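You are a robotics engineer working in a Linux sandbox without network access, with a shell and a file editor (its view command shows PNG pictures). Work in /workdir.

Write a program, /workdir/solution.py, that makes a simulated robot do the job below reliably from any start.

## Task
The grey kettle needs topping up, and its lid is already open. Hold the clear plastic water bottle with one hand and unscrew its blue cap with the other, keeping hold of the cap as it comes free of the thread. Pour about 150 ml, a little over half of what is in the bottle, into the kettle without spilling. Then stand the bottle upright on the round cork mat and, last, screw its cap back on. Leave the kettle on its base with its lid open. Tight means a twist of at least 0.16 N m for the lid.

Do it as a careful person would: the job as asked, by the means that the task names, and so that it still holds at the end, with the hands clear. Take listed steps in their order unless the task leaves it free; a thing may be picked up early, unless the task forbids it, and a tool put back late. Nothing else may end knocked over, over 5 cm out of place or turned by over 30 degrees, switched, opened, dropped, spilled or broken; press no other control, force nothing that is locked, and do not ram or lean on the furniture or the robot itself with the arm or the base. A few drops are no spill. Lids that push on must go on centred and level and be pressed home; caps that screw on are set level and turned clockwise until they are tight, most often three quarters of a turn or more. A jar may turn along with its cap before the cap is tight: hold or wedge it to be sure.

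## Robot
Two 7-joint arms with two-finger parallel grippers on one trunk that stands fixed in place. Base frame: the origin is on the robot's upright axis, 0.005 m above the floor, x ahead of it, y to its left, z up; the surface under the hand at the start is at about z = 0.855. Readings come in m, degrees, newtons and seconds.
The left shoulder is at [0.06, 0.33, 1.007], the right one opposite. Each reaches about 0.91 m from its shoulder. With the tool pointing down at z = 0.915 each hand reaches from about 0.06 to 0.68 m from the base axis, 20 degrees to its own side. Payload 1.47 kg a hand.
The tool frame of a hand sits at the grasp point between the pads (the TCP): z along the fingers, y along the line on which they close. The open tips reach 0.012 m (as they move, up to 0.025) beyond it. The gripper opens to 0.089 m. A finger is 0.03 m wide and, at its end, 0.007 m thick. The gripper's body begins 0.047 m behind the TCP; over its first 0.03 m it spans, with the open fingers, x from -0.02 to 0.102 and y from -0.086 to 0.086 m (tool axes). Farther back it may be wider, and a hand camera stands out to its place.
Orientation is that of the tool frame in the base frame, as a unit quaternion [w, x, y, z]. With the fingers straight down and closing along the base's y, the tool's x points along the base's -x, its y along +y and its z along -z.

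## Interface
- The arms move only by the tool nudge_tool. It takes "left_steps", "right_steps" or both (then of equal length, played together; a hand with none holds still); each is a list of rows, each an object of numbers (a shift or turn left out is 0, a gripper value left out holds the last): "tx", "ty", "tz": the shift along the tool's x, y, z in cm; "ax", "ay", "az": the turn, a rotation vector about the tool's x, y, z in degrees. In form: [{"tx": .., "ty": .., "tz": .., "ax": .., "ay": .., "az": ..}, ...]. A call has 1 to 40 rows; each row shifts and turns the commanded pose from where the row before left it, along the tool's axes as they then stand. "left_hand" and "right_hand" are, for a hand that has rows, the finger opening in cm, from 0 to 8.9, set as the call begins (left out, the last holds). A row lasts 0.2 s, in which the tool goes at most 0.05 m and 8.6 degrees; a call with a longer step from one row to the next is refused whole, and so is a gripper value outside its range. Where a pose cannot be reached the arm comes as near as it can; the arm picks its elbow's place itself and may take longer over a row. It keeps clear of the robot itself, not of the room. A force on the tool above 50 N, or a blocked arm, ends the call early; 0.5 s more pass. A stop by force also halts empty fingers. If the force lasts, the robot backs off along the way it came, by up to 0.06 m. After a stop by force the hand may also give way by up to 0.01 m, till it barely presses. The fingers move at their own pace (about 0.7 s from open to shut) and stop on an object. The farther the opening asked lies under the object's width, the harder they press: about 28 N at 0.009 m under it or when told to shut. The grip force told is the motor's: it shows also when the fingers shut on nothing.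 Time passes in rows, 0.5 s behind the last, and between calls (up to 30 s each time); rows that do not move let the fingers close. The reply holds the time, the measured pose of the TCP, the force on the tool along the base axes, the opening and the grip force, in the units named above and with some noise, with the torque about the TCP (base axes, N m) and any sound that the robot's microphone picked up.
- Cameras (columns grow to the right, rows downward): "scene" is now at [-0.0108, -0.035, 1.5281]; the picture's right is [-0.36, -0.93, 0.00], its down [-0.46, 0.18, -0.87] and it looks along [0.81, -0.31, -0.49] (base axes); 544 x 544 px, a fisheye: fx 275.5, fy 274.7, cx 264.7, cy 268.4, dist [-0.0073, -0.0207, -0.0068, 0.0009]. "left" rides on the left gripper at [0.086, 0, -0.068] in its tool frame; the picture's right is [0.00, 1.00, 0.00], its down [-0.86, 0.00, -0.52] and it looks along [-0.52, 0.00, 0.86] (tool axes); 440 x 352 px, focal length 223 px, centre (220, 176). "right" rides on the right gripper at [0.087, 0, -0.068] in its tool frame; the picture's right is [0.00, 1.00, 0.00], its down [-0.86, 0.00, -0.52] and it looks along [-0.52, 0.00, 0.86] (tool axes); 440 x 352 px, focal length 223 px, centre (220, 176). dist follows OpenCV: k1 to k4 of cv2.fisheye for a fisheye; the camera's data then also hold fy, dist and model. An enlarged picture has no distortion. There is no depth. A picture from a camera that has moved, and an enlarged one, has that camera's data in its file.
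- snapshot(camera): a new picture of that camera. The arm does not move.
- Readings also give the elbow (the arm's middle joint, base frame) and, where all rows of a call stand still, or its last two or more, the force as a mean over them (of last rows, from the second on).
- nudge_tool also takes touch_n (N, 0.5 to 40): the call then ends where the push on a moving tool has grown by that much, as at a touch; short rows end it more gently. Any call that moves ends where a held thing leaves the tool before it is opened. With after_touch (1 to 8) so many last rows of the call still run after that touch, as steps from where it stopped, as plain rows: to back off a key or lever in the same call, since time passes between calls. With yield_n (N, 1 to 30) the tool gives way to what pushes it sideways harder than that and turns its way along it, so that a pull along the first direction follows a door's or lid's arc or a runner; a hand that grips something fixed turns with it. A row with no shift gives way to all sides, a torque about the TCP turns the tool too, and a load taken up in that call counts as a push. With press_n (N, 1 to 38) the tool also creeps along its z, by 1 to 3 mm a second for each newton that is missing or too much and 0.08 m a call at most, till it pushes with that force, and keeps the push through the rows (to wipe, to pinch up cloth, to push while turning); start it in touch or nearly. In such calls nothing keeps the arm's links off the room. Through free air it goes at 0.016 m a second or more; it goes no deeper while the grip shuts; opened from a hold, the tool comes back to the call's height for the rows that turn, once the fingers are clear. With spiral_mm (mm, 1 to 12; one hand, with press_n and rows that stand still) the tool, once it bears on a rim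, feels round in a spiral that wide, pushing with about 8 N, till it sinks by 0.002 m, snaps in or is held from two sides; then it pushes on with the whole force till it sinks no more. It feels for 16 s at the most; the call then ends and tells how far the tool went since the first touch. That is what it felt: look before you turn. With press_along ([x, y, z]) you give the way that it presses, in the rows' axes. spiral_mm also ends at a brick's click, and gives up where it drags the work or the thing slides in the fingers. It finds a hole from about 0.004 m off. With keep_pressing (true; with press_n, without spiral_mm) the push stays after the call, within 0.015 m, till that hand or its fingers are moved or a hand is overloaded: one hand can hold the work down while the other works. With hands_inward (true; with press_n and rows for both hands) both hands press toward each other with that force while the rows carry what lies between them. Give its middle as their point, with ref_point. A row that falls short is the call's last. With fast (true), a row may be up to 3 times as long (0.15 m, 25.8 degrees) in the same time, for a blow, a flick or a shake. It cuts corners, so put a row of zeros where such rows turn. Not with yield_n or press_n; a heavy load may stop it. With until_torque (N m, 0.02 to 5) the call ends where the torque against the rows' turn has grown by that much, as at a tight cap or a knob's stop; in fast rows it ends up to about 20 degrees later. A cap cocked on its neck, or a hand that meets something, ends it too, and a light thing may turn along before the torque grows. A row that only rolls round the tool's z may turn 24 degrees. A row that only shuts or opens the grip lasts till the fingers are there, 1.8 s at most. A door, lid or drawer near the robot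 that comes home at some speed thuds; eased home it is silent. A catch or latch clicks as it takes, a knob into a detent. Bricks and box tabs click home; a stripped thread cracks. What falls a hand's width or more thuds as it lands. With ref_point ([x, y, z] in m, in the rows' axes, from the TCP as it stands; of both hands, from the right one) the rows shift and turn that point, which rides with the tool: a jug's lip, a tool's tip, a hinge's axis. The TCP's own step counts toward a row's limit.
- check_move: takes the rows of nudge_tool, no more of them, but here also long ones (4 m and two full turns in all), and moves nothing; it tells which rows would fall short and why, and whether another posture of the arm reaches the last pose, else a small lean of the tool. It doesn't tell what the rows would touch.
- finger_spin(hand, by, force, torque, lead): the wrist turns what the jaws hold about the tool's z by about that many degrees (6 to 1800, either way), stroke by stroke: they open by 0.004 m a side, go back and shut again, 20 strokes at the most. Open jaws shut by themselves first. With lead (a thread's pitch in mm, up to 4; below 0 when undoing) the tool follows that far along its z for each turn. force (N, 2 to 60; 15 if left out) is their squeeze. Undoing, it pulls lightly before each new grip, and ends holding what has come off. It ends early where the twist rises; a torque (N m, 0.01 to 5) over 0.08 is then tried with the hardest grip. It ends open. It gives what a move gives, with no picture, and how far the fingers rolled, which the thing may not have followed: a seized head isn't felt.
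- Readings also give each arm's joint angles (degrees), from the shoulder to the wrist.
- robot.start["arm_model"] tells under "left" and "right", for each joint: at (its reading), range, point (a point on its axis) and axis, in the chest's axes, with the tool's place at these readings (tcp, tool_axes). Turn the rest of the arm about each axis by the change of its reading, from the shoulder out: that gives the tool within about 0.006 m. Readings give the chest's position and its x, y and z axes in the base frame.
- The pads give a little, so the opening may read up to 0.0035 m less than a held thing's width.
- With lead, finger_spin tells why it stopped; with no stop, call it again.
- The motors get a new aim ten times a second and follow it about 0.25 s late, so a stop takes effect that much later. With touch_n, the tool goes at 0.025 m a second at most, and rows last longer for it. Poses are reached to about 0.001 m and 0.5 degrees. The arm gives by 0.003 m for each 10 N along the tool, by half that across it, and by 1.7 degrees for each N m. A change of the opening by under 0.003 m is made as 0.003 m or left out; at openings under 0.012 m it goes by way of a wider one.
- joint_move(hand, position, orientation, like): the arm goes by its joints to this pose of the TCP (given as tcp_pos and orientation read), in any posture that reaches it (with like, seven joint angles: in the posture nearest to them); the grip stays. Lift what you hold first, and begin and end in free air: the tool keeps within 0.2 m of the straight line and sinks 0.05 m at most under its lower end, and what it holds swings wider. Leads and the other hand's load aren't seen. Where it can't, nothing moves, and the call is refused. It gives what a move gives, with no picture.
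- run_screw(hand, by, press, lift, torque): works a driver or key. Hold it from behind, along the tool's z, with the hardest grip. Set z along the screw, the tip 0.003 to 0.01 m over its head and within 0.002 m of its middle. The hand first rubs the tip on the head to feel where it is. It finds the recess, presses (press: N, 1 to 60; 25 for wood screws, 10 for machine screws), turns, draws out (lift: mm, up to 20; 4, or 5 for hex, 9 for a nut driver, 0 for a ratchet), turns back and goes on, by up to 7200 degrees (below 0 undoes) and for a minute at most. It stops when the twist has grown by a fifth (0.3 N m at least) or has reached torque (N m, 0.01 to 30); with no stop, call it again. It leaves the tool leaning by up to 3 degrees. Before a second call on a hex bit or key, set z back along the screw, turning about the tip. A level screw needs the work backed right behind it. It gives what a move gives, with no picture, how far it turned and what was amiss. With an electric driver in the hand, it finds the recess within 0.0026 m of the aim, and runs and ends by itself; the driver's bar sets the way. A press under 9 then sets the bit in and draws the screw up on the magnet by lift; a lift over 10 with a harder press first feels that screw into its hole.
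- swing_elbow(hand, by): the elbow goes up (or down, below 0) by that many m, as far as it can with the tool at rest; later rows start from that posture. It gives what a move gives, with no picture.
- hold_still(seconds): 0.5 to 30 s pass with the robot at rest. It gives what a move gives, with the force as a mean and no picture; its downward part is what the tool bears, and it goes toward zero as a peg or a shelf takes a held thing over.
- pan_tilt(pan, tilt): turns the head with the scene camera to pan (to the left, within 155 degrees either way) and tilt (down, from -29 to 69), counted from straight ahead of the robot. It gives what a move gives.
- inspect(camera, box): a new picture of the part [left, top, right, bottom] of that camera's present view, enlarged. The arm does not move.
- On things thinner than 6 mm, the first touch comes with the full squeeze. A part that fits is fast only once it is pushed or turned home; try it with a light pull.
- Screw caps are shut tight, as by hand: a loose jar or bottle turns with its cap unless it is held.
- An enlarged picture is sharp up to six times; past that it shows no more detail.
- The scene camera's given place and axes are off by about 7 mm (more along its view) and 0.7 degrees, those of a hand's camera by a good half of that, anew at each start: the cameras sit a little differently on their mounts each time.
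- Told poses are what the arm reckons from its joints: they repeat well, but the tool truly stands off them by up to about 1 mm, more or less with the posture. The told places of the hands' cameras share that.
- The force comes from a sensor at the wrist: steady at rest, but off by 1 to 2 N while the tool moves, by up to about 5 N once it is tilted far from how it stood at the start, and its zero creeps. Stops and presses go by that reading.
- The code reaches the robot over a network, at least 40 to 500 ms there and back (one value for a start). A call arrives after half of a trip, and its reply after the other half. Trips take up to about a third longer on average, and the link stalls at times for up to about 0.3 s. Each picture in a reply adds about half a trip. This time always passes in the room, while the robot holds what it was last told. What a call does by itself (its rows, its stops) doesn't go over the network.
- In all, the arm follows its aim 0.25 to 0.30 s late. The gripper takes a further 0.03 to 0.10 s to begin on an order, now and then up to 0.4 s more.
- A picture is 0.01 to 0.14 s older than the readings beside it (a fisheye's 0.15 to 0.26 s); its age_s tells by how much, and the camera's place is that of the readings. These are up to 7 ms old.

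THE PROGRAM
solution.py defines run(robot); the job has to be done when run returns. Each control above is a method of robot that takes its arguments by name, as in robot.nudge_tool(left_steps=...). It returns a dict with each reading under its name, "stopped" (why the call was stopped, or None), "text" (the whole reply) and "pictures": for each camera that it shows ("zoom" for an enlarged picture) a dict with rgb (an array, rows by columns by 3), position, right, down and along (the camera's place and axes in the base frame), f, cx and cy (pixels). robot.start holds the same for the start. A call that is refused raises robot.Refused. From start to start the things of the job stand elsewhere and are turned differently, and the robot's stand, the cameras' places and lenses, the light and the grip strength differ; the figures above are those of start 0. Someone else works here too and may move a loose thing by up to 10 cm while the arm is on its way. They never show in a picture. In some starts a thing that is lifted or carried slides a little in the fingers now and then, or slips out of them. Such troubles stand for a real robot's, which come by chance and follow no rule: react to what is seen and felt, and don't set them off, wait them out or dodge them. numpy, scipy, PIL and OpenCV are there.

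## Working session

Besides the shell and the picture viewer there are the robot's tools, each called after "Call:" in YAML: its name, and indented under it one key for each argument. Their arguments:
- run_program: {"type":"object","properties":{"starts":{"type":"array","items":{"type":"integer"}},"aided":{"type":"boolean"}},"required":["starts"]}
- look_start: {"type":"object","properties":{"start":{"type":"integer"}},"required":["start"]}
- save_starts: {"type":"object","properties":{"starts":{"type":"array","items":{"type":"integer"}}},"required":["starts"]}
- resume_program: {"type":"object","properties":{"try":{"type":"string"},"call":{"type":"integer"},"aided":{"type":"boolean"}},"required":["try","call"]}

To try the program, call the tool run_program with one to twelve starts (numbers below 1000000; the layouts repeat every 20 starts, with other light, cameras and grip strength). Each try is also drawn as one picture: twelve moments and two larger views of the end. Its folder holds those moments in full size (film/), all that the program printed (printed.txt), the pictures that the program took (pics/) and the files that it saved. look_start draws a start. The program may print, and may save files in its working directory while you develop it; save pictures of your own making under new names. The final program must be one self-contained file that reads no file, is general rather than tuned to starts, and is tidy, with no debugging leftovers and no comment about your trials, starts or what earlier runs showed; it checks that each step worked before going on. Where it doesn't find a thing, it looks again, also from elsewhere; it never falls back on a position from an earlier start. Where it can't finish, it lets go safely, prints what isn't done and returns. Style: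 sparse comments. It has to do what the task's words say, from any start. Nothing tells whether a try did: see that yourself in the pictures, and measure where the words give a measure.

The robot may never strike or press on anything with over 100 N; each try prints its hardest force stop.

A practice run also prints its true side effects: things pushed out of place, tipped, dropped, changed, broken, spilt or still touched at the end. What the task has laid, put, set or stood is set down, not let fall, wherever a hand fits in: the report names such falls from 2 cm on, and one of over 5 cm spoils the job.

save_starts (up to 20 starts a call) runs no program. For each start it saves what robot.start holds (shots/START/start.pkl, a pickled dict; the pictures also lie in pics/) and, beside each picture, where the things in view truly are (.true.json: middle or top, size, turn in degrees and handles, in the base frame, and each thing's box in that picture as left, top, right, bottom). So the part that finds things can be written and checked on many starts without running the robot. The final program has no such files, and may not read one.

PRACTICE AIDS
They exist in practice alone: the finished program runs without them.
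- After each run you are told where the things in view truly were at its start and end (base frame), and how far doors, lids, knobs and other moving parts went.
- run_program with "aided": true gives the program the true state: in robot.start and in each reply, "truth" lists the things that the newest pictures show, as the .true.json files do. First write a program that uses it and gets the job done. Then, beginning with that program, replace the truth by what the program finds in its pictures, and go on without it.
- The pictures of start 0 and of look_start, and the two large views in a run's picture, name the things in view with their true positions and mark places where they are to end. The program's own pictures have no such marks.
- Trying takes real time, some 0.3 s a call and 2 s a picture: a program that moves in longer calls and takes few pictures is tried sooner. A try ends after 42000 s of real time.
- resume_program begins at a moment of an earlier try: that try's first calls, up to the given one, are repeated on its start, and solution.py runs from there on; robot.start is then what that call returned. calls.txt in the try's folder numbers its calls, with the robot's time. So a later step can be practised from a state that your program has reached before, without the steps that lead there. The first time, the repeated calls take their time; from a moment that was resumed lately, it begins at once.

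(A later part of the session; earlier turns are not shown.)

Call:
run_program:
  starts: [89,109,169,189,249,269,289,309,369,589,609,629]
  aided: true

```text
start 89: the program ran to its end; ended at 202 s after 142 calls; force stops 0; side effects: none; picture: runs/035_start89/film.png
truly, at the start (base frame, m): large water bottle middle [0.4, 0.275, 0.903], turned 9.0 degrees; kettle middle [0.627, -0.16, 0.982], turned -85.0 degrees; cork trivet middle [0.515, 0.181, 0.874], turned 105.0 degrees; kettle lid middle [0.63, -0.182, 1.14], turned to 82.0 degrees (shut 0.0, open 82.0); lid middle [0.419, 0.155, 0.903], turned 9.0 degrees
truly, at the end (base frame, m): large water bottle middle [0.525, 0.184, 1.005], turned 26.0 degrees; kettle middle [0.627, -0.16, 0.982], turned -85.0 degrees; cork trivet middle [0.516, 0.181, 0.874], turned 105.0 degrees; lid middle [0.525, 0.184, 1.127], turned 26.0 degrees; kettle lid middle [0.63, -0.182, 1.14], turned to 82.0 degrees (shut 0.0, open 82.0); kettle base cord middle [0.77, 0.06, 0.874]; left curtain middle [0.753, -0.08, 1.486], its own corners [[0.695, 0.351, 1.041], [0.782, -0.517, 1.036], [0.8, -0.519, 1.939], [0.713, 0.341, 1.938]], 5% lying open; kettle base middle [0.624, -0.129, 0.879], turned -85.0 degrees; kettle switch middle [0.533, -0.193, 0.906], turned to 0.0 degrees (shut 0.0, open 14.0); water heater knob middle [0.603, 0.782, 1.388], turned to 0.0 degrees (shut 0.0, open 170.0); plastic beaker middle [0.807, 0.276, 0.928], turned -85.0 degrees; water heater gas cock middle [0.746, 0.637, 1.213], turned to -0.0 degrees (shut 0.0, open 90.0)
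truly, parts that move: kettle lid turns from 0 (shut) to 82 (open) degrees: 82 at the start, 82 to 82 on the way, 82 at the end; water heater igniter button slides from 0 (shut) to 2 (open) mm: -0 at the start, -0 to -0 on the way, -0 at the end; water heater gas cock turns from 0 (shut) to 90 (open) degrees: -0 at the start, -0 to -0 on the way, -0 at the end; water heater knob turns from 0 (shut) to 170 (open) degrees: 0 at the start, 0 to 0 on the way, 0 at the end; pan cupboard right door turns from 0 (shut) to 100 (open) degrees: 0 at the start, 0 to 0 on the way, 0 at the end; kettle switch turns from 0 (shut) to 14 (open) degrees: 0 at the start, 0 to 0 on the way, 0 at the end; kitchen top drawer slides from 0 (shut) to 384 (open) mm: 0 at the start, 0 to 0 on the way, 0 at the end; cooker gas cock turns from 0 (shut) to 90 (open) degrees: 90 at the start, 90 to 90 on the way, 90 at the end
Looking whether the bottle lies on its side.

start 109: the program ran to its end; ended at 241 s after 135 calls; force stops 0; side effects: none; picture: runs/035_start109/film.png
truly, at the start (base frame, m): large water bottle middle [0.479, 0.039, 0.896], turned 50.0 degrees; kettle middle [0.627, -0.16, 0.975], turned -85.0 degrees; cork trivet middle [0.518, 0.183, 0.867], turned 106.0 degrees; kettle lid middle [0.63, -0.182, 1.133], turned to 82.0 degrees (shut 0.0, open 82.0)
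truly, at the end (base frame, m): large water bottle middle [0.519, 0.186, 0.998], turned 86.0 degrees; kettle middle [0.627, -0.16, 0.975], turned -85.0 degrees; cork trivet middle [0.518, 0.183, 0.867], turned 106.0 degrees; lid middle [0.519, 0.186, 1.12], turned 71.0 degrees; kettle lid middle [0.63, -0.182, 1.133], turned to 82.0 degrees (shut 0.0, open 82.0); kettle base cord middle [0.771, 0.06, 0.867]; kettle base middle [0.624, -0.129, 0.873], turned -85.0 degrees; left curtain middle [0.753, -0.08, 1.48], its own corners [[0.695, 0.351, 1.034], [0.782, -0.517, 1.029], [0.8, -0.519, 1.932], [0.713, 0.341, 1.931]], 5% lying open; water heater knob middle [0.603, 0.782, 1.381], turned to 0.0 degrees (shut 0.0, open 170.0); plastic beaker middle [0.807, 0.276, 0.921], turned -85.0 degrees
truly, parts that move: kettle lid turns from 0 (shut) to 82 (open) degrees: 82 at the start, 82 to 82 on the way, 82 at the end; water heater gas cock turns from 0 (shut) to 90 (open) degrees: -0 at the start, -0 to -0 on the way, -0 at the end; water heater knob turns from 0 (shut) to 170 (open) degrees: 0 at the start, 0 to 0 on the way, 0 at the end; kettle switch turns from 0 (shut) to 14 (open) degrees: 0 at the start, 0 to 0 on the way, 0 at the end; kitchen top drawer slides from 0 (shut) to 384 (open) mm: 0 at the start, 0 to 0 on the way, 0 at the end; kitchen third drawer slides from 0 (shut) to 384 (open) mm: 0 at the start, 0 to 0 on the way, 0 at the end; cooker gas cock turns from 0 (shut) to 90 (open) degrees: 90 at the start, 90 to 90 on the way, 90 at the end
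Looking whether the bottle lies on its side.

start 169: the program ran to its end; ended at 277 s after 143 calls; force stops 0; side effects: none; picture: runs/035_start169/film.png
truly, at the start (base frame, m): large water bottle middle [0.613, 0.007, 0.89], turned -62.0 degrees; kettle middle [0.627, -0.16, 0.97], turned -85.0 degrees; cork trivet middle [0.517, 0.184, 0.862], turned 104.0 degrees; kettle lid middle [0.63, -0.182, 1.129], turned to 81.9 degrees (shut 0.0, open 82.0)
truly, at the end (base frame, m): large water bottle middle [0.517, 0.184, 0.993], turned 122.0 degrees; kettle middle [0.627, -0.16, 0.97], turned -85.0 degrees; cork trivet middle [0.517, 0.184, 0.862], turned 104.0 degrees; lid middle [0.517, 0.184, 1.115], turned 123.0 degrees; kettle lid middle [0.63, -0.182, 1.129], turned to 81.8 degrees (shut 0.0, open 82.0); kettle base cord middle [0.771, 0.061, 0.862]; kettle base middle [0.624, -0.129, 0.868], turned -85.0 degrees; left curtain middle [0.753, -0.08, 1.475], its own corners [[0.695, 0.351, 1.03], [0.782, -0.517, 1.024], [0.8, -0.519, 1.927], [0.713, 0.341, 1.927]], 5% lying open; plastic beaker middle [0.807, 0.276, 0.916], turned -85.0 degrees; water heater knob middle [0.603, 0.782, 1.376], turned to 0.0 degrees (shut 0.0, open 170.0); kettle switch middle [0.533, -0.193, 0.894], turned to 0.0 degrees (shut 0.0, open 14.0)
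truly, parts that move: kettle lid turns from 0 (shut) to 82 (open) degrees: 81.9 at the start, 81.8 to 81.9 on the way, 81.8 at the end; water heater igniter button slides from 0 (shut) to 2 (open) mm: -0 at the start, -0 to -0 on the way, -0 at the end; water heater gas cock turns from 0 (shut) to 90 (open) degrees: -0 at the start, -0 to -0 on the way, -0 at the end; water heater knob turns from 0 (shut) to 170 (open) degrees: 0 at the start, 0 to 0 on the way, 0 at the end; kettle switch turns from 0 (shut) to 14 (open) degrees: 0 at the start, 0 to 0 on the way, 0 at the end; kitchen top drawer slides from 0 (shut) to 384 (open) mm: 0 at the start, 0 to 0 on the way, 0 at the end; kitchen third drawer slides from 0 (shut) to 384 (open) mm: 0 at the start, 0 to 0 on the way, 0 at the end; cooker gas cock turns from 0 (shut) to 90 (open) degrees: 90 at the start, 90 to 90 on the way, 90 at the end
Looking whether the bottle lies on its side.

start 189: the program ran to its end; ended at 257 s after 131 calls; force stops 0; side effects: none; picture: runs/035_start189/film.png
truly, at the start (base frame, m): large water bottle middle [0.543, 0.393, 0.902], turned -120.0 degrees; kettle middle [0.627, -0.16, 0.981], turned -85.0 degrees; cork trivet middle [0.518, 0.181, 0.873], turned 104.0 degrees; kettle lid middle [0.63, -0.182, 1.139], turned to 82.0 degrees (shut 0.0, open 82.0)
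truly, at the end (base frame, m): large water bottle middle [0.521, 0.178, 1.004], turned 94.0 degrees; kettle middle [0.627, -0.16, 0.981], turned -85.0 degrees; cork trivet middle [0.518, 0.181, 0.873], turned 104.0 degrees; lid middle [0.521, 0.178, 1.126], turned 82.0 degrees; kettle lid middle [0.63, -0.182, 1.139], turned to 82.0 degrees (shut 0.0, open 82.0); kettle base cord middle [0.77, 0.06, 0.873]; kettle base middle [0.624, -0.129, 0.879], turned -85.0 degrees; left curtain middle [0.753, -0.08, 1.486], its own corners [[0.695, 0.351, 1.04], [0.782, -0.517, 1.035], [0.8, -0.519, 1.938], [0.713, 0.341, 1.938]], 5% lying open; plastic beaker middle [0.807, 0.276, 0.927], turned -85.0 degrees; water heater gas cock middle [0.746, 0.637, 1.212], turned to -0.0 degrees (shut 0.0, open 90.0)
truly, parts that move: kettle lid turns from 0 (shut) to 82 (open) degrees: 82 at the start, 82 to 82 on the way, 82 at the end; water heater gas cock turns from 0 (shut) to 90 (open) degrees: -0 at the start, -0 to -0 on the way, -0 at the end; water heater knob turns from 0 (shut) to 170 (open) degrees: 0 at the start, 0 to 0 on the way, 0 at the end; kettle switch turns from 0 (shut) to 14 (open) degrees: 0 at the start, 0 to 0 on the way, 0 at the end; kitchen top drawer slides from 0 (shut) to 384 (open) mm: 0 at the start, 0 to 0 on the way, 0 at the end; cooker gas cock turns from 0 (shut) to 90 (open) degrees: 90 at the start, 90 to 90 on the way, 90 at the end
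Looking whether the bottle lies on its side.

start 249: the program ran to its end; ended at 200 s after 110 calls; force stops 0; side effects: none; picture: runs/035_start249/film.png
truly, at the start (base frame, m): large water bottle middle [0.542, -0.356, 0.892], turned 96.0 degrees; kettle middle [0.628, -0.161, 0.971], turned -83.0 degrees; cork trivet middle [0.516, 0.181, 0.863], turned 105.0 degrees; kettle lid middle [0.632, -0.183, 1.129], turned to 81.9 degrees (shut 0.0, open 82.0); left curtain middle [0.753, -0.08, 1.475], its own corners [[0.695, 0.351, 1.03], [0.782, -0.518, 1.025], [0.8, -0.519, 1.928], [0.713, 0.341, 1.927]], 5% lying open; kettle switch middle [0.535, -0.196, 0.895], turned to 0.0 degrees (shut 0.0, open 14.0)
truly, at the end (base frame, m): large water bottle middle [0.542, -0.356, 0.892], turned 96.0 degrees; kettle middle [0.628, -0.161, 0.971], turned -83.0 degrees; cork trivet middle [0.516, 0.181, 0.863], turned 105.0 degrees; kettle lid middle [0.632, -0.183, 1.129], turned to 81.9 degrees (shut 0.0, open 82.0); water heater gas cock middle [0.746, 0.636, 1.202], turned to -0.0 degrees (shut 0.0, open 90.0)
truly, parts that move: kettle lid turns from 0 (shut) to 82 (open) degrees: 81.9 at the start, 81.9 to 81.9 on the way, 81.9 at the end; kettle switch turns from 0 (shut) to 14 (open) degrees: 0 at the start, 0 to 0 on the way, 0 at the end; water heater gas cock turns from 0 (shut) to 90 (open) degrees: -0 at the start, -0 to -0 on the way, -0 at the end
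Looking whether the bottle lies on its side.
Stopped: the bottle was not found. Not done: take hold of the bottle, unscrew the cap, pour the water, stand the bottle on the mat, screw the cap back on.

start 269: the program ran to its end; ended at 82 s after 53 calls; force stops 0; side effects: none; picture: runs/035_start269/film.png
truly, at the start (base frame, m): large water bottle middle [0.383, -0.179, 0.904], turned 154.0 degrees; kettle middle [0.629, -0.162, 0.983], turned -84.0 degrees; cork trivet middle [0.516, 0.181, 0.875], turned 105.0 degrees; kettle lid middle [0.632, -0.183, 1.141], turned to 82.0 degrees (shut 0.0, open 82.0); lid middle [0.33, -0.289, 0.904], turned 154.0 degrees; left curtain middle [0.753, -0.08, 1.487], its own corners [[0.695, 0.351, 1.042], [0.782, -0.518, 1.037], [0.8, -0.519, 1.94], [0.713, 0.341, 1.939]], 5% lying open
truly, at the end (base frame, m): large water bottle middle [0.402, 0.035, 0.994], turned -98.0 degrees; kettle middle [0.629, -0.162, 0.983], turned -84.0 degrees; cork trivet middle [0.516, 0.181, 0.875], turned 105.0 degrees; kettle lid middle [0.632, -0.183, 1.141], turned to 82.0 degrees (shut 0.0, open 82.0); lid middle [0.402, 0.035, 1.116], turned -98.0 degrees; water heater gas cock middle [0.746, 0.636, 1.214], turned to -0.0 degrees (shut 0.0, open 90.0)
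truly, parts that move: kettle lid turns from 0 (shut) to 82 (open) degrees: 82 at the start, 82 to 82 on the way, 82 at the end; water heater igniter button slides from 0 (shut) to 2 (open) mm: -0 at the start, -0 to -0 on the way, -0 at the end; water heater knob turns from 0 (shut) to 170 (open) degrees: 0 at the start, 0 to 0 on the way, 0 at the end; water heater gas cock turns from 0 (shut) to 90 (open) degrees: -0 at the start, -0 to -0 on the way, -0 at the end; kettle switch turns from 0 (shut) to 14 (open) degrees: 0 at the start, 0 to 0 on the way, 0 at the end; kitchen top drawer slides from 0 (shut) to 384 (open) mm: 0 at the start, 0 to 0 on the way, 0 at the end; cooker front left knob turns from 0 (shut) to 160 (open) degrees: 0 at the start, 0 to 0 on the way, 0 at the end; kitchen third drawer slides from 0 (shut) to 384 (open) mm: 0 at the start, 0 to 0 on the way, 0 at the end
Looking whether the bottle lies on its side.
Stopped: the left hand did not arrive: stopped in row 2 (left hand): the arm was blocked (forearm on something outside); the commanded pose is now the measured one. Not done: take hold of the bottle, unscrew the cap, pour the water, stand the bottle on the mat, screw the cap back on.

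start 289: the program ran to its end; ended at 275 s after 142 calls; force stops 0; side effects: none; picture: runs/035_start289/film.png
truly, at the start (base frame, m): large water bottle middle [0.494, -0.099, 0.904], turned 143.0 degrees; kettle middle [0.627, -0.16, 0.984], turned -85.0 degrees; cork trivet middle [0.515, 0.181, 0.876], turned 105.0 degrees; kettle lid middle [0.63, -0.182, 1.142], turned to 82.0 degrees (shut 0.0, open 82.0)
truly, at the end (base frame, m): large water bottle middle [0.517, 0.185, 1.007], turned 171.0 degrees; kettle middle [0.627, -0.16, 0.984], turned -85.0 degrees; cork trivet middle [0.515, 0.181, 0.876], turned 105.0 degrees; lid middle [0.517, 0.185, 1.129], turned 147.0 degrees; kettle base cord middle [0.771, 0.06, 0.875]; kettle base middle [0.624, -0.129, 0.881], turned -85.0 degrees; left curtain middle [0.753, -0.08, 1.488], its own corners [[0.695, 0.351, 1.043], [0.782, -0.517, 1.037], [0.8, -0.519, 1.94], [0.713, 0.341, 1.94]], 5% lying open; plastic beaker middle [0.807, 0.276, 0.93], turned -85.0 degrees; water heater knob middle [0.603, 0.782, 1.39], turned to 0.0 degrees (shut 0.0, open 170.0); kettle switch middle [0.533, -0.193, 0.908], turned to 0.0 degrees (shut 0.0, open 14.0); water heater gas cock middle [0.746, 0.637, 1.215], turned to -0.0 degrees (shut 0.0, open 90.0)
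truly, parts that move: kettle lid turns from 0 (shut) to 82 (open) degrees: 82 at the start, 82 to 82 on the way, 82 at the end; water heater gas cock turns from 0 (shut) to 90 (open) degrees: -0 at the start, -0 to -0 on the way, -0 at the end; water heater knob turns from 0 (shut) to 170 (open) degrees: 0 at the start, 0 to 0 on the way, 0 at the end; kettle switch turns from 0 (shut) to 14 (open) degrees: 0 at the start, 0 to 0 on the way, 0 at the end; kitchen top drawer slides from 0 (shut) to 384 (open) mm: 0 at the start, 0 to 0 on the way, 0 at the end; cooker front left knob turns from 0 (shut) to 160 (open) degrees: 0 at the start, 0 to 0 on the way, 0 at the end; kitchen third drawer slides from 0 (shut) to 384 (open) mm: 0 at the start, 0 to 0 on the way, 0 at the end; cooker back left knob turns from 0 (shut) to 160 (open) degrees: 0 at the start, 0 to 0 on the way, 0 at the end
Looking whether the bottle lies on its side.

start 309: the program ran to its end; ended at 210 s after 136 calls; force stops 0; side effects: none; picture: runs/035_start309/film.png
truly, at the start (base frame, m): large water bottle middle [0.446, 0.213, 0.912], turned 63.0 degrees; kettle middle [0.627, -0.161, 0.981], turned -85.0 degrees; cork trivet middle [0.519, 0.185, 0.874], turned 107.0 degrees; kettle lid middle [0.63, -0.182, 1.14], turned to 82.0 degrees (shut 0.0, open 82.0)
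truly, at the end (base frame, m): large water bottle middle [0.521, 0.189, 1.005], turned 6.0 degrees; kettle middle [0.627, -0.161, 0.981], turned -85.0 degrees; cork trivet middle [0.519, 0.185, 0.874], turned 107.0 degrees; lid middle [0.521, 0.189, 1.127], turned -4.0 degrees; kettle lid middle [0.63, -0.182, 1.14], turned to 82.0 degrees (shut 0.0, open 82.0); kettle base cord middle [0.771, 0.06, 0.873]; kettle base middle [0.624, -0.129, 0.879], turned -85.0 degrees; water heater knob middle [0.604, 0.782, 1.388], turned to 0.0 degrees (shut 0.0, open 170.0); left curtain middle [0.753, -0.08, 1.486], its own corners [[0.695, 0.351, 1.041], [0.782, -0.518, 1.035], [0.8, -0.519, 1.938], [0.713, 0.341, 1.938]], 5% lying open; plastic beaker middle [0.807, 0.276, 0.928], turned -85.0 degrees; kettle switch middle [0.533, -0.194, 0.906], turned to 0.0 degrees (shut 0.0, open 14.0); water heater gas cock middle [0.746, 0.636, 1.213], turned to -0.0 degrees (shut 0.0, open 90.0)
truly, parts that move: kettle lid turns from 0 (shut) to 82 (open) degrees: 82 at the start, 82 to 82 on the way, 82 at the end; water heater knob turns from 0 (shut) to 170 (open) degrees: 0 at the start, 0 to 0 on the way, 0 at the end; water heater gas cock turns from 0 (shut) to 90 (open) degrees: -0 at the start, -0 to -0 on the way, -0 at the end; kettle switch turns from 0 (shut) to 14 (open) degrees: 0 at the start, 0 to 0 on the way, 0 at the end; pan cupboard right door turns from 0 (shut) to 100 (open) degrees: 0 at the start, 0 to 0 on the way, 0 at the end; kitchen top drawer slides from 0 (shut) to 384 (open) mm: 0 at the start, 0 to 0 on the way, 0 at the end; cooker gas cock turns from 0 (shut) to 90 (open) degrees: 90 at the start, 90 to 90 on the way, 90 at the end
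Looking whether the bottle lies on its side.

start 369: the program ran to its end; ended at 321 s after 163 calls; force stops 0; side effects: none; picture: runs/035_start369/film.png
truly, at the start (base frame, m): large water bottle middle [0.74, -0.045, 0.886], turned -107.0 degrees; kettle middle [0.627, -0.164, 0.965], turned -86.0 degrees; cork trivet middle [0.516, 0.181, 0.857], turned 105.0 degrees; kettle lid middle [0.629, -0.186, 1.123], turned to 81.9 degrees (shut 0.0, open 82.0)
truly, at the end (base frame, m): large water bottle middle [0.52, 0.183, 0.988], turned -26.0 degrees; kettle middle [0.629, -0.168, 0.965], turned -88.0 degrees; cork trivet middle [0.516, 0.181, 0.857], turned 105.0 degrees; lid middle [0.52, 0.183, 1.11], turned -39.0 degrees; kettle lid middle [0.631, -0.19, 1.123], turned to 81.8 degrees (shut 0.0, open 82.0); kettle base cord middle [0.771, 0.058, 0.857]; left curtain middle [0.753, -0.08, 1.469], its own corners [[0.695, 0.351, 1.024], [0.782, -0.518, 1.019], [0.8, -0.519, 1.922], [0.713, 0.341, 1.921]], 5% lying open; water heater knob middle [0.604, 0.782, 1.371], turned to 0.0 degrees (shut 0.0, open 170.0); kettle base middle [0.625, -0.133, 0.862], turned -86.0 degrees; kettle switch middle [0.534, -0.195, 0.889], turned to 0.0 degrees (shut 0.0, open 14.0); plastic beaker middle [0.802, 0.286, 0.911], turned -104.0 degrees
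truly, parts that move: kettle lid turns from 0 (shut) to 82 (open) degrees: 81.9 at the start, 81.8 to 81.9 on the way, 81.8 at the end; water heater gas cock turns from 0 (shut) to 90 (open) degrees: -0 at the start, -0 to -0 on the way, -0 at the end; water heater knob turns from 0 (shut) to 170 (open) degrees: 0 at the start, 0 to 0 on the way, 0 at the end; kettle switch turns from 0 (shut) to 14 (open) degrees: 0 at the start, 0 to 0 on the way, 0 at the end; kitchen top drawer slides from 0 (shut) to 384 (open) mm: 0 at the start, 0 to 0 on the way, 0 at the end; kitchen third drawer slides from 0 (shut) to 384 (open) mm: 0 at the start, 0 to 0 on the way, 0 at the end; water heater igniter button slides from 0 (shut) to 2 (open) mm: -0 at the start, -0 to -0 on the way, -0 at the end; cooker gas cock turns from 0 (shut) to 90 (open) degrees: 90 at the start, 90 to 90 on the way, 90 at the end
Looking whether the bottle lies on its side.

start 589: the program ran to its end; ended at 240 s after 100 calls; force stops 0; side effects: none; picture: runs/035_start589/film.png
truly, at the start (base frame, m): large water bottle middle [0.684, 0.33, 0.896], turned -142.0 degrees; kettle middle [0.627, -0.16, 0.975], turned -85.0 degrees; cork trivet middle [0.549, 0.188, 0.867], turned 101.0 degrees; kettle lid middle [0.63, -0.182, 1.133], turned to 82.0 degrees (shut 0.0, open 82.0); left curtain middle [0.753, -0.08, 1.48], its own corners [[0.695, 0.351, 1.034], [0.782, -0.517, 1.029], [0.8, -0.519, 1.932], [0.713, 0.341, 1.932]], 5% lying open; kettle switch middle [0.533, -0.193, 0.899], turned to 0.0 degrees (shut 0.0, open 14.0)
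truly, at the end (base frame, m): large water bottle middle [0.686, 0.331, 0.895], turned -143.0 degrees; kettle middle [0.627, -0.16, 0.975], turned -85.0 degrees; cork trivet middle [0.549, 0.188, 0.867], turned 101.0 degrees; kettle lid middle [0.63, -0.182, 1.133], turned to 82.0 degrees (shut 0.0, open 82.0); water heater gas cock middle [0.746, 0.637, 1.206], turned to -0.0 degrees (shut 0.0, open 90.0)
truly, parts that move: kettle lid turns from 0 (shut) to 82 (open) degrees: 82 at the start, 82 to 82 on the way, 82 at the end; kettle switch turns from 0 (shut) to 14 (open) degrees: 0 at the start, 0 to 0 on the way, 0 at the end; water heater igniter button slides from 0 (shut) to 2 (open) mm: -0 at the start, -0 to -0 on the way, -0 at the end; water heater gas cock turns from 0 (shut) to 90 (open) degrees: -0 at the start, -0 to -0 on the way, -0 at the end; water heater knob turns from 0 (shut) to 170 (open) degrees: 0 at the start, 0 to 0 on the way, 0 at the end
Looking whether the bottle lies on its side.
Stopped: the lying bottle could not be gripped. Not done: take hold of the bottle, unscrew the cap, pour the water, stand the bottle on the mat, screw the cap back on.

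start 609: the program ran to its end; ended at 331 s after 151 calls; force stops 0; side effects: none; picture: runs/035_start609/film.png
truly, at the start (base frame, m): large water bottle middle [0.663, 0.002, 0.892], turned -79.0 degrees; kettle middle [0.627, -0.16, 0.97], turned -85.0 degrees; cork trivet middle [0.512, 0.174, 0.862], turned 104.0 degrees; kettle lid middle [0.63, -0.182, 1.128], turned to 81.9 degrees (shut 0.0, open 82.0)
truly, at the end (base frame, m): large water bottle middle [0.51, 0.177, 0.993], turned -169.0 degrees; kettle middle [0.627, -0.16, 0.97], turned -85.0 degrees; cork trivet middle [0.512, 0.173, 0.862], turned 104.0 degrees; lid middle [0.51, 0.177, 1.115], turned -160.0 degrees; kettle lid middle [0.63, -0.182, 1.128], turned to 81.9 degrees (shut 0.0, open 82.0); kettle base cord middle [0.769, 0.061, 0.862]; kettle base middle [0.624, -0.129, 0.867], turned -85.0 degrees; left curtain middle [0.753, -0.08, 1.474], its own corners [[0.695, 0.351, 1.029], [0.782, -0.517, 1.024], [0.8, -0.519, 1.927], [0.713, 0.341, 1.926]], 5% lying open; water heater knob middle [0.603, 0.782, 1.376], turned to 0.0 degrees (shut 0.0, open 170.0); kettle switch middle [0.533, -0.193, 0.894], turned to 0.0 degrees (shut 0.0, open 14.0); plastic beaker middle [0.807, 0.276, 0.916], turned -85.0 degrees
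truly, parts that move: kettle lid turns from 0 (shut) to 82 (open) degrees: 81.9 at the start, 81.9 to 81.9 on the way, 81.9 at the end; water heater gas cock turns from 0 (shut) to 90 (open) degrees: -0 at the start, -0 to -0 on the way, -0 at the end; water heater knob turns from 0 (shut) to 170 (open) degrees: 0 at the start, 0 to 0 on the way, 0 at the end; kettle switch turns from 0 (shut) to 14 (open) degrees: 0 at the start, 0 to 0 on the way, 0 at the end; kitchen top drawer slides from 0 (shut) to 384 (open) mm: 0 at the start, 0 to 0 on the way, 0 at the end; kitchen third drawer slides from 0 (shut) to 384 (open) mm: 0 at the start, 0 to 0 on the way, 0 at the end; water heater igniter button slides from 0 (shut) to 2 (open) mm: -0 at the start, -0 to -0 on the way, -0 at the end; cooker gas cock turns from 0 (shut) to 90 (open) degrees: 90 at the start, 90 to 90 on the way, 90 at the end
Looking whether the bottle lies on its side.

start 629: the program ran to its end; ended at 192 s after 129 calls; force stops 0; side effects: none; picture: runs/035_start629/film.png
truly, at the start (base frame, m): large water bottle middle [0.507, 0.158, 0.907], turned -157.0 degrees; kettle middle [0.627, -0.161, 0.975], turned -85.0 degrees; cork trivet middle [0.516, 0.181, 0.867], turned 105.0 degrees; kettle lid middle [0.63, -0.182, 1.133], turned to 82.0 degrees (shut 0.0, open 82.0)
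truly, at the end (base frame, m): large water bottle middle [0.515, 0.181, 0.998], turned 118.0 degrees; kettle middle [0.627, -0.161, 0.975], turned -85.0 degrees; cork trivet middle [0.516, 0.181, 0.867], turned 105.0 degrees; lid middle [0.515, 0.181, 1.12], turned 118.0 degrees; kettle lid middle [0.63, -0.182, 1.133], turned to 82.0 degrees (shut 0.0, open 82.0); kettle base cord middle [0.771, 0.06, 0.867]; kettle base middle [0.624, -0.129, 0.872], turned -85.0 degrees; left curtain middle [0.753, -0.08, 1.479], its own corners [[0.695, 0.351, 1.034], [0.782, -0.518, 1.029], [0.8, -0.519, 1.932], [0.713, 0.341, 1.931]], 5% lying open; water heater knob middle [0.604, 0.782, 1.381], turned to 0.0 degrees (shut 0.0, open 170.0); kettle switch middle [0.533, -0.194, 0.899], turned to 0.0 degrees (shut 0.0, open 14.0); plastic beaker middle [0.807, 0.276, 0.921], turned -85.0 degrees
truly, parts that move: kettle lid turns from 0 (shut) to 82 (open) degrees: 82 at the start, 82 to 82 on the way, 82 at the end; water heater igniter button slides from 0 (shut) to 2 (open) mm: -0 at the start, -0 to -0 on the way, -0 at the end; water heater knob turns from 0 (shut) to 170 (open) degrees: 0 at the start, 0 to 0 on the way, 0 at the end; water heater gas cock turns from 0 (shut) to 90 (open) degrees: -0 at the start, -0 to -0 on the way, -0 at the end; kettle switch turns from 0 (shut) to 14 (open) degrees: 0 at the start, 0 to 0 on the way, 0 at the end; cooker gas cock turns from 0 (shut) to 90 (open) degrees: 90 at the start, 90 to 90 on the way, 90 at the end; kitchen top drawer slides from 0 (shut) to 384 (open) mm: 0 at the start, 0 to 0 on the way, 0 at the end
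Looking whether the bottle lies on its side.
```

```bash
cd /workdir
F() { grep -v "inspec\|snapsh\|T lid\|find_\|fit_top\|pan_ti" runs/035_start$1/log.txt | sed 's/nudge_ //;s/stopped in row/row/;s/(left hand): the force on the tool//;s/the commanded pose.*//;s/ M \[[^]]*\]//' | cut -c1-230; }
F 269 | grep -A22 "grip lying" | head -24; echo; F 589 | grep -A14 "grip lying" | head -16; echo; F 369 | grep -A9 "grip lying" | head -34
```

```text
  * grip lying [ 0.3988 -0.1604  0.915 ] [ 0.  0. -1.] 0.75
39 touch_n=5.0 left_hand=8.9 left=13 t 52.1 w60 [0.3984, -0.1602, 0.9139] F [0.0, -0.2, 0.1] o 0.0888 q [8, 47, 68, 87, -44, 76, -35]
40 touch_n=3.0 left=31 t 55.8 w17 [0.3985, -0.1606, 0.8909] F [-0.2, 0.3, 2.9] o 0.0888 q [9, 48, 66, 89, -46, 73, -34] !! ["row 15  changed by as much as was asked; 
      T large water bottle [0.381, -0.178, 0.903] 154.0 90
41 left=1 t 56.6 w5 [0.3983, -0.1606, 0.9003] F [-0.5, -0.1, -0.3] o 0.0888 q [9, 48, 67, 88, -45, 74, -35]
      T large water bottle [0.379, -0.177, 0.903] 154.0 90
42 left_hand=2.0 left=1 t 58.3 w6 [0.3982, -0.1602, 0.9016] F [-1.28, 0.8, 1.4] o 0.0647 q [9, 48, 67, 88, -45, 74, -35]
      T large water bottle [0.388, -0.181, 0.903] 153.0 90
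43 left=22 t 63.7 w24 [0.3997, 0.0263, 1.0034] F [0.4, -0.4, -2.5] o 0.0647 q [-73, 89, 81, 157, -46, -3, -53] !! ['the left forearm leant on something, up to 24 N', 'stops so far: 1', 'row 22 (left hand): the arm was blocked (for
      T large water bottle [0.399, 0.026, 1.027] -97.0 3
  * upright [0.3997 0.0263 1.0034] 0.69
44 touch_n=2.5 left=40 t 65.2 w7 [0.4002, 0.0254, 0.9929] F [0.6, -1.0, -2.3] o 0.0647 q [-73, 89, 80, 157, -47, -3, -54] !! ['the left forearm leant on something, up to 58 N', 'hardest press of base, trunk or arm so far: 58 N', '
      T large water bottle [0.399, 0.025, 1.016] -97.0 4
45 left_hand=8.9 left=1 t 66.2 w5 [0.3999, 0.0253, 0.9941] F [0.58, -0.38, 1.25] o 0.0884 q [-73, 89, 80, 157, -47, -3, -54] !! ['the left forearm leant on something, up to 7 N', 'hardest press of base, trunk or arm so far: 58 N',
      T large water bottle [0.402, 0.035, 0.994] -98.0 0
46 left=10 t 67.2 w8 [0.3986, 0.0315, 0.9971] F [0.7, -0.4, 1.7] o 0.0884 q [-74, 90, 80, 157, -47, -1, -54] !! ['the left forearm leant on something, up to 35 N', 'hardest press of base, trunk or arm so far: 58 N', 'stops so far:
47 left_hand=8.9 left=1 t 68.0 w4 [0.3981, 0.0313, 0.9974] F [0.57, -0.36, 1.71] o 0.0884 q [-75, 90, 80, 157, -47, -1, -54] !! ['the left forearm leant on something, up to 7 N', 'hardest press of base, trunk or arm so far: 58 N',
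48 left=7 t 70.0 w9 [0.3979, 0.0307, 1.1636] F [0.8, -0.2, 1.6] o 0.0884 q [-74, 82, 111, 151, -36, 7, -34] !! ['the left forearm leant on something, up to 5 N', 'hardest press of base, trunk or arm so far: 58 N', 'stops so far: 3
49 left=37 t 78.0 w38 [0.3607, 0.4285, 1.3026] F [-0.4, -0.3, 0.0] o 0.0884 q [-106, 30, 133, 68, -29, 130, 30] !! ['hardest press of base, trunk or arm so far: 58 N', 'stops so far: 3']
50 right_hand=8.9 right=1 t 78.8 w4 [0.3304, -0.4393, 1.2898] F [-0.26, 0.23, -0.13] o 0.0888 q [-19, -19, -2, 80, -1, 119, -141] !! ['hardest press of base, trunk or arm so far: 58 N', 'stops so far: 3']
51 right=3 t 80.1 w6 [0.3302, -0.4394, 1.3394] F [-0.4, 0.1, 0.1] o 0.0888 q [-18, -9, -3, 58, -1, 131, -141] !! ['hardest press of base, trunk or arm so far: 58 N', 'stops so far: 3']
52 right=3 t 81.3 w5 [0.3295, -0.4393, 1.2893] F [-0.3, 0.2, -0.1] o 0.0888 q [-18, -19, -3, 80, -1, 119, -141] !! ['hardest press of base, trunk or arm so far: 58 N', 'stops so far: 3']
53 joint_  t 82.1 w4 [0.3295, -0.4406, 1.2905] F [-0.2, 0.2, -0.1] o 0.0888 q [-18, -19, -3, 79, -1, 120, -141] !! ['hardest press of base, trunk or arm so far: 58 N', 'stops so far: 3']

  * grip lying [0.6674 0.3528 0.915 ] [ 0.  0. -1.] 0.75
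41 touch_n=5.0 left_hand=8.9 left=14 t 49.7 w64 [0.6591, 0.3481, 1.0645] F [0.1, 0.0, -0.6] o 0.0887 q [-4, 26, 4, 66, -2, 88, -56] !! ["row 9  changed by as much as was asked; 
      T large water bottle [0.685, 0.33, 0.896] -142.0 90
42 left_hand=8.9 left=1 t 50.5 w10 [0.6585, 0.3481, 1.0654] F [0.14, 0.07, -0.16] o 0.0887 q [-4, 27, 4, 65, -2, 88, -56]
43 left=11 t 53.4 w32 [0.5791, 0.3062, 1.1766] F [0.1, 0.2, -0.1] o 0.0887 q [-4, 15, 9, 64, -2, 102, -83]
  * grip lying [0.6244 0.4142 0.915 ] [-0.1193  0.1703 -0.9781] 0.75
44 touch_n=5.0 left_hand=8.9 left=13 t 62.6 w65 [0.6296, 0.4061, 1.0339] F [0.2, 0.3, -0.1] o 0.0887 q [-4, 25, 2, 72, -11, 89, -57] !! ["row 10  changed by as much as was asked; 
45 left_hand=8.9 left=1 t 63.4 w10 [0.6296, 0.4062, 1.0341] F [-1.24, 0.16, 0.78] o 0.0887 q [-4, 26, 2, 71, -11, 89, -57]
46 left=10 t 66.1 w30 [0.5806, 0.3063, 1.1764] F [0.2, 0.1, -0.1] o 0.0887 q [-4, 16, 9, 62, -2, 103, -78]
  * fit_lying [0.6921 0.3593 0.895 ] 305.0 1.3523
49 left=25 t 72.2 w36 [0.581, 0.306, 1.1759] F [0.1, 0.4, -0.2] o 0.0887 q [9, 16, -8, 62, 2, 103, 89]
  * fit_lying [0.6666 0.3457 0.895 ] 309.0 1.2637
51 left=26 t 78.3 w27 [0.581, 0.3059, 1.1764] F [0.1, 0.2, 0.1] o 0.0887 q [-4, 16, 10, 62, -3, 103, -88]
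  * fit_lying [0.6705 0.3514 0.895 ] 308.0 1.1257
  * sight left [0.6686 0.3485 0.895 ] bias [-0.0029 -0.0018  0.    ] res 0.0
  * grip lying [0.6686 0.3485 0.915 ] [ 0.  0. -1.] 0.7271

  * grip lying [ 0.6182 -0.0096  0.915 ] [ 0.7399 -0.1983 -0.6428] -0.2445
36 touch_n=5.0 left_hand=8.9 left=19 t 53.7 w64 [0.6174, -0.0091, 0.9463] F [-1.4, 0.7, 0.5] o 0.0887 q [13, 19, 18, 112, -89, 15, 94] !! ["row 19  changed by as much as was asked; 
37 left_hand=8.9 left=1 t 54.5 w6 [0.6174, -0.0091, 0.9461] F [-1.16, 0.61, 0.62] o 0.0887 q [13, 19, 18, 112, -89, 15, 94]
38 left=24 t 60.0 w25 [0.5148, 0.0766, 1.1749] F [-0.1, -0.5, 0.3] o 0.0887 q [4, 16, 33, 64, -9, 102, -77]
  * fit_lying [ 0.7918 -0.0486  0.88  ] 165.0 0.8282
41 left=25 t 65.9 w25 [0.5144, 0.0765, 1.1743] F [-0.4, -0.4, 0.2] o 0.0887 q [19, 15, 14, 64, -4, 102, 92]
  * fit_lying [ 0.7754 -0.05    0.88  ] 164.0 0.5695
43 left=26 t 71.9 w25 [0.5146, 0.0755, 1.1748] F [-0.2, -0.4, 0.4] o 0.0887 q [3, 17, 36, 64, -10, 102, -84]
  * fit_lying [ 0.7648 -0.0607  0.88  ] 162.0 0.9598
  * sight left [ 0.7595 -0.0499  0.895 ] bias [0.0106 0.0019 0.    ] res 0.0
  * grip lying [ 0.6175 -0.0119  0.915 ] [ 0.7399 -0.1983 -0.6428] -0.2946
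45 touch_n=5.0 left_hand=8.9 left=19 t 86.4 w73 [0.6176, -0.0117, 0.9151] F [-2.3, 1.6, 0.8] o 0.0892 q [15, 23, 17, 110, -98, 15, 103]
46 touch_n=3.0 left=30 t 88.2 w12 [0.6171, -0.0117, 0.9061] F [-3.2, 2.1, 0.3] o 0.0892 q [15, 24, 16, 110, -100, 16, 105] !! ["row 6  changed by as much as was asked; 
47 left=1 t 89.0 w6 [0.618, -0.0116, 0.9177] F [-3.2, 2.5, -0.1] o 0.0892 q [14, 22, 17, 110, -97, 15, 102]
48 left_hand=2.0 left=1 t 90.5 w10 [0.6182, -0.012, 0.9182] F [-0.77, 0.09, 0.19] o 0.0275 q [15, 22, 17, 110, -97, 16, 102]
      T large water bottle [0.739, -0.046, 0.886] -106.0 90
49 left=3 t 91.7 w10 [0.6183, -0.0122, 0.9376] F [-1.5, 0.1, -1.3] o 0.0272 q [14, 20, 17, 111, -91, 16, 96]
      T large water bottle [0.739, -0.046, 0.895] -107.0 85
50 touch_n=8.0 left=21 t 96.5 w28 [0.5264, 0.0234, 0.9385] F [-0.1, -0.6, -1.9] o 0.0272 q [14, 4, 18, 130, -100, 13, 110]
      T large water bottle [0.647, -0.011, 0.896] -107.0 85
--
  * grip lying [0.5237 0.0215 0.915 ] [-0.2008  0.0538 -0.9781] 0.75
60 touch_n=5.0 left_hand=8.9 left=17 t 130.9 w59 [0.525, 0.0215, 0.9158] F [0.2, -0.2, 0.8] o 0.0887 q [16, 30, 22, 85, -7, 78, 23]
61 touch_n=3.0 left=31 t 136.7 w30 [0.5259, 0.0208, 0.8734] F [-0.2, 0.2, 1.1] o 0.0887 q [16, 32, 21, 89, -8, 71, 23] !! ["row 26  changed by as much as was asked; 
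      T large water bottle [0.645, -0.011, 0.886] -105.0 94
62 left=1 t 137.5 w7 [0.5251, 0.021, 0.8836] F [0.0, -0.2, 0.4] o 0.0887 q [16, 32, 21, 87, -8, 74, 23]
63 left_hand=2.0 left=1 t 138.9 w12 [0.5251, 0.021, 0.8843] F [-0.22, 0.0, 1.17] o 0.0313 q [16, 32, 21, 87, -8, 74, 23]
      T large water bottle [0.645, -0.011, 0.887] -104.0 94
64 left=3 t 140.2 w18 [0.5251, 0.0218, 0.9043] F [0.8, -0.1, -1.5] o 0.0313 q [16, 31, 21, 85, -7, 77, 23]
      T large water bottle [0.645, -0.011, 0.893] -106.0 87
65 touch_n=8.0 left=20 t 144.8 w38 [0.4318, 0.0587, 0.9041] F [0.7, -0.1, -1.3] o 0.0313 q [12, 12, 24, 113, -1, 68, 21]
--
  * grip lying [0.5716 0.0159 0.915 ] [ 0.  0. -1.] -0.1655
75 touch_n=5.0 left_hand=8.9 left=16 t 179.1 w62 [0.5725, 0.0164, 0.9147] F [-0.3, 0.0, 0.7] o 0.0884 q [2, 33, 38, 88, -22, 67, -151]
```

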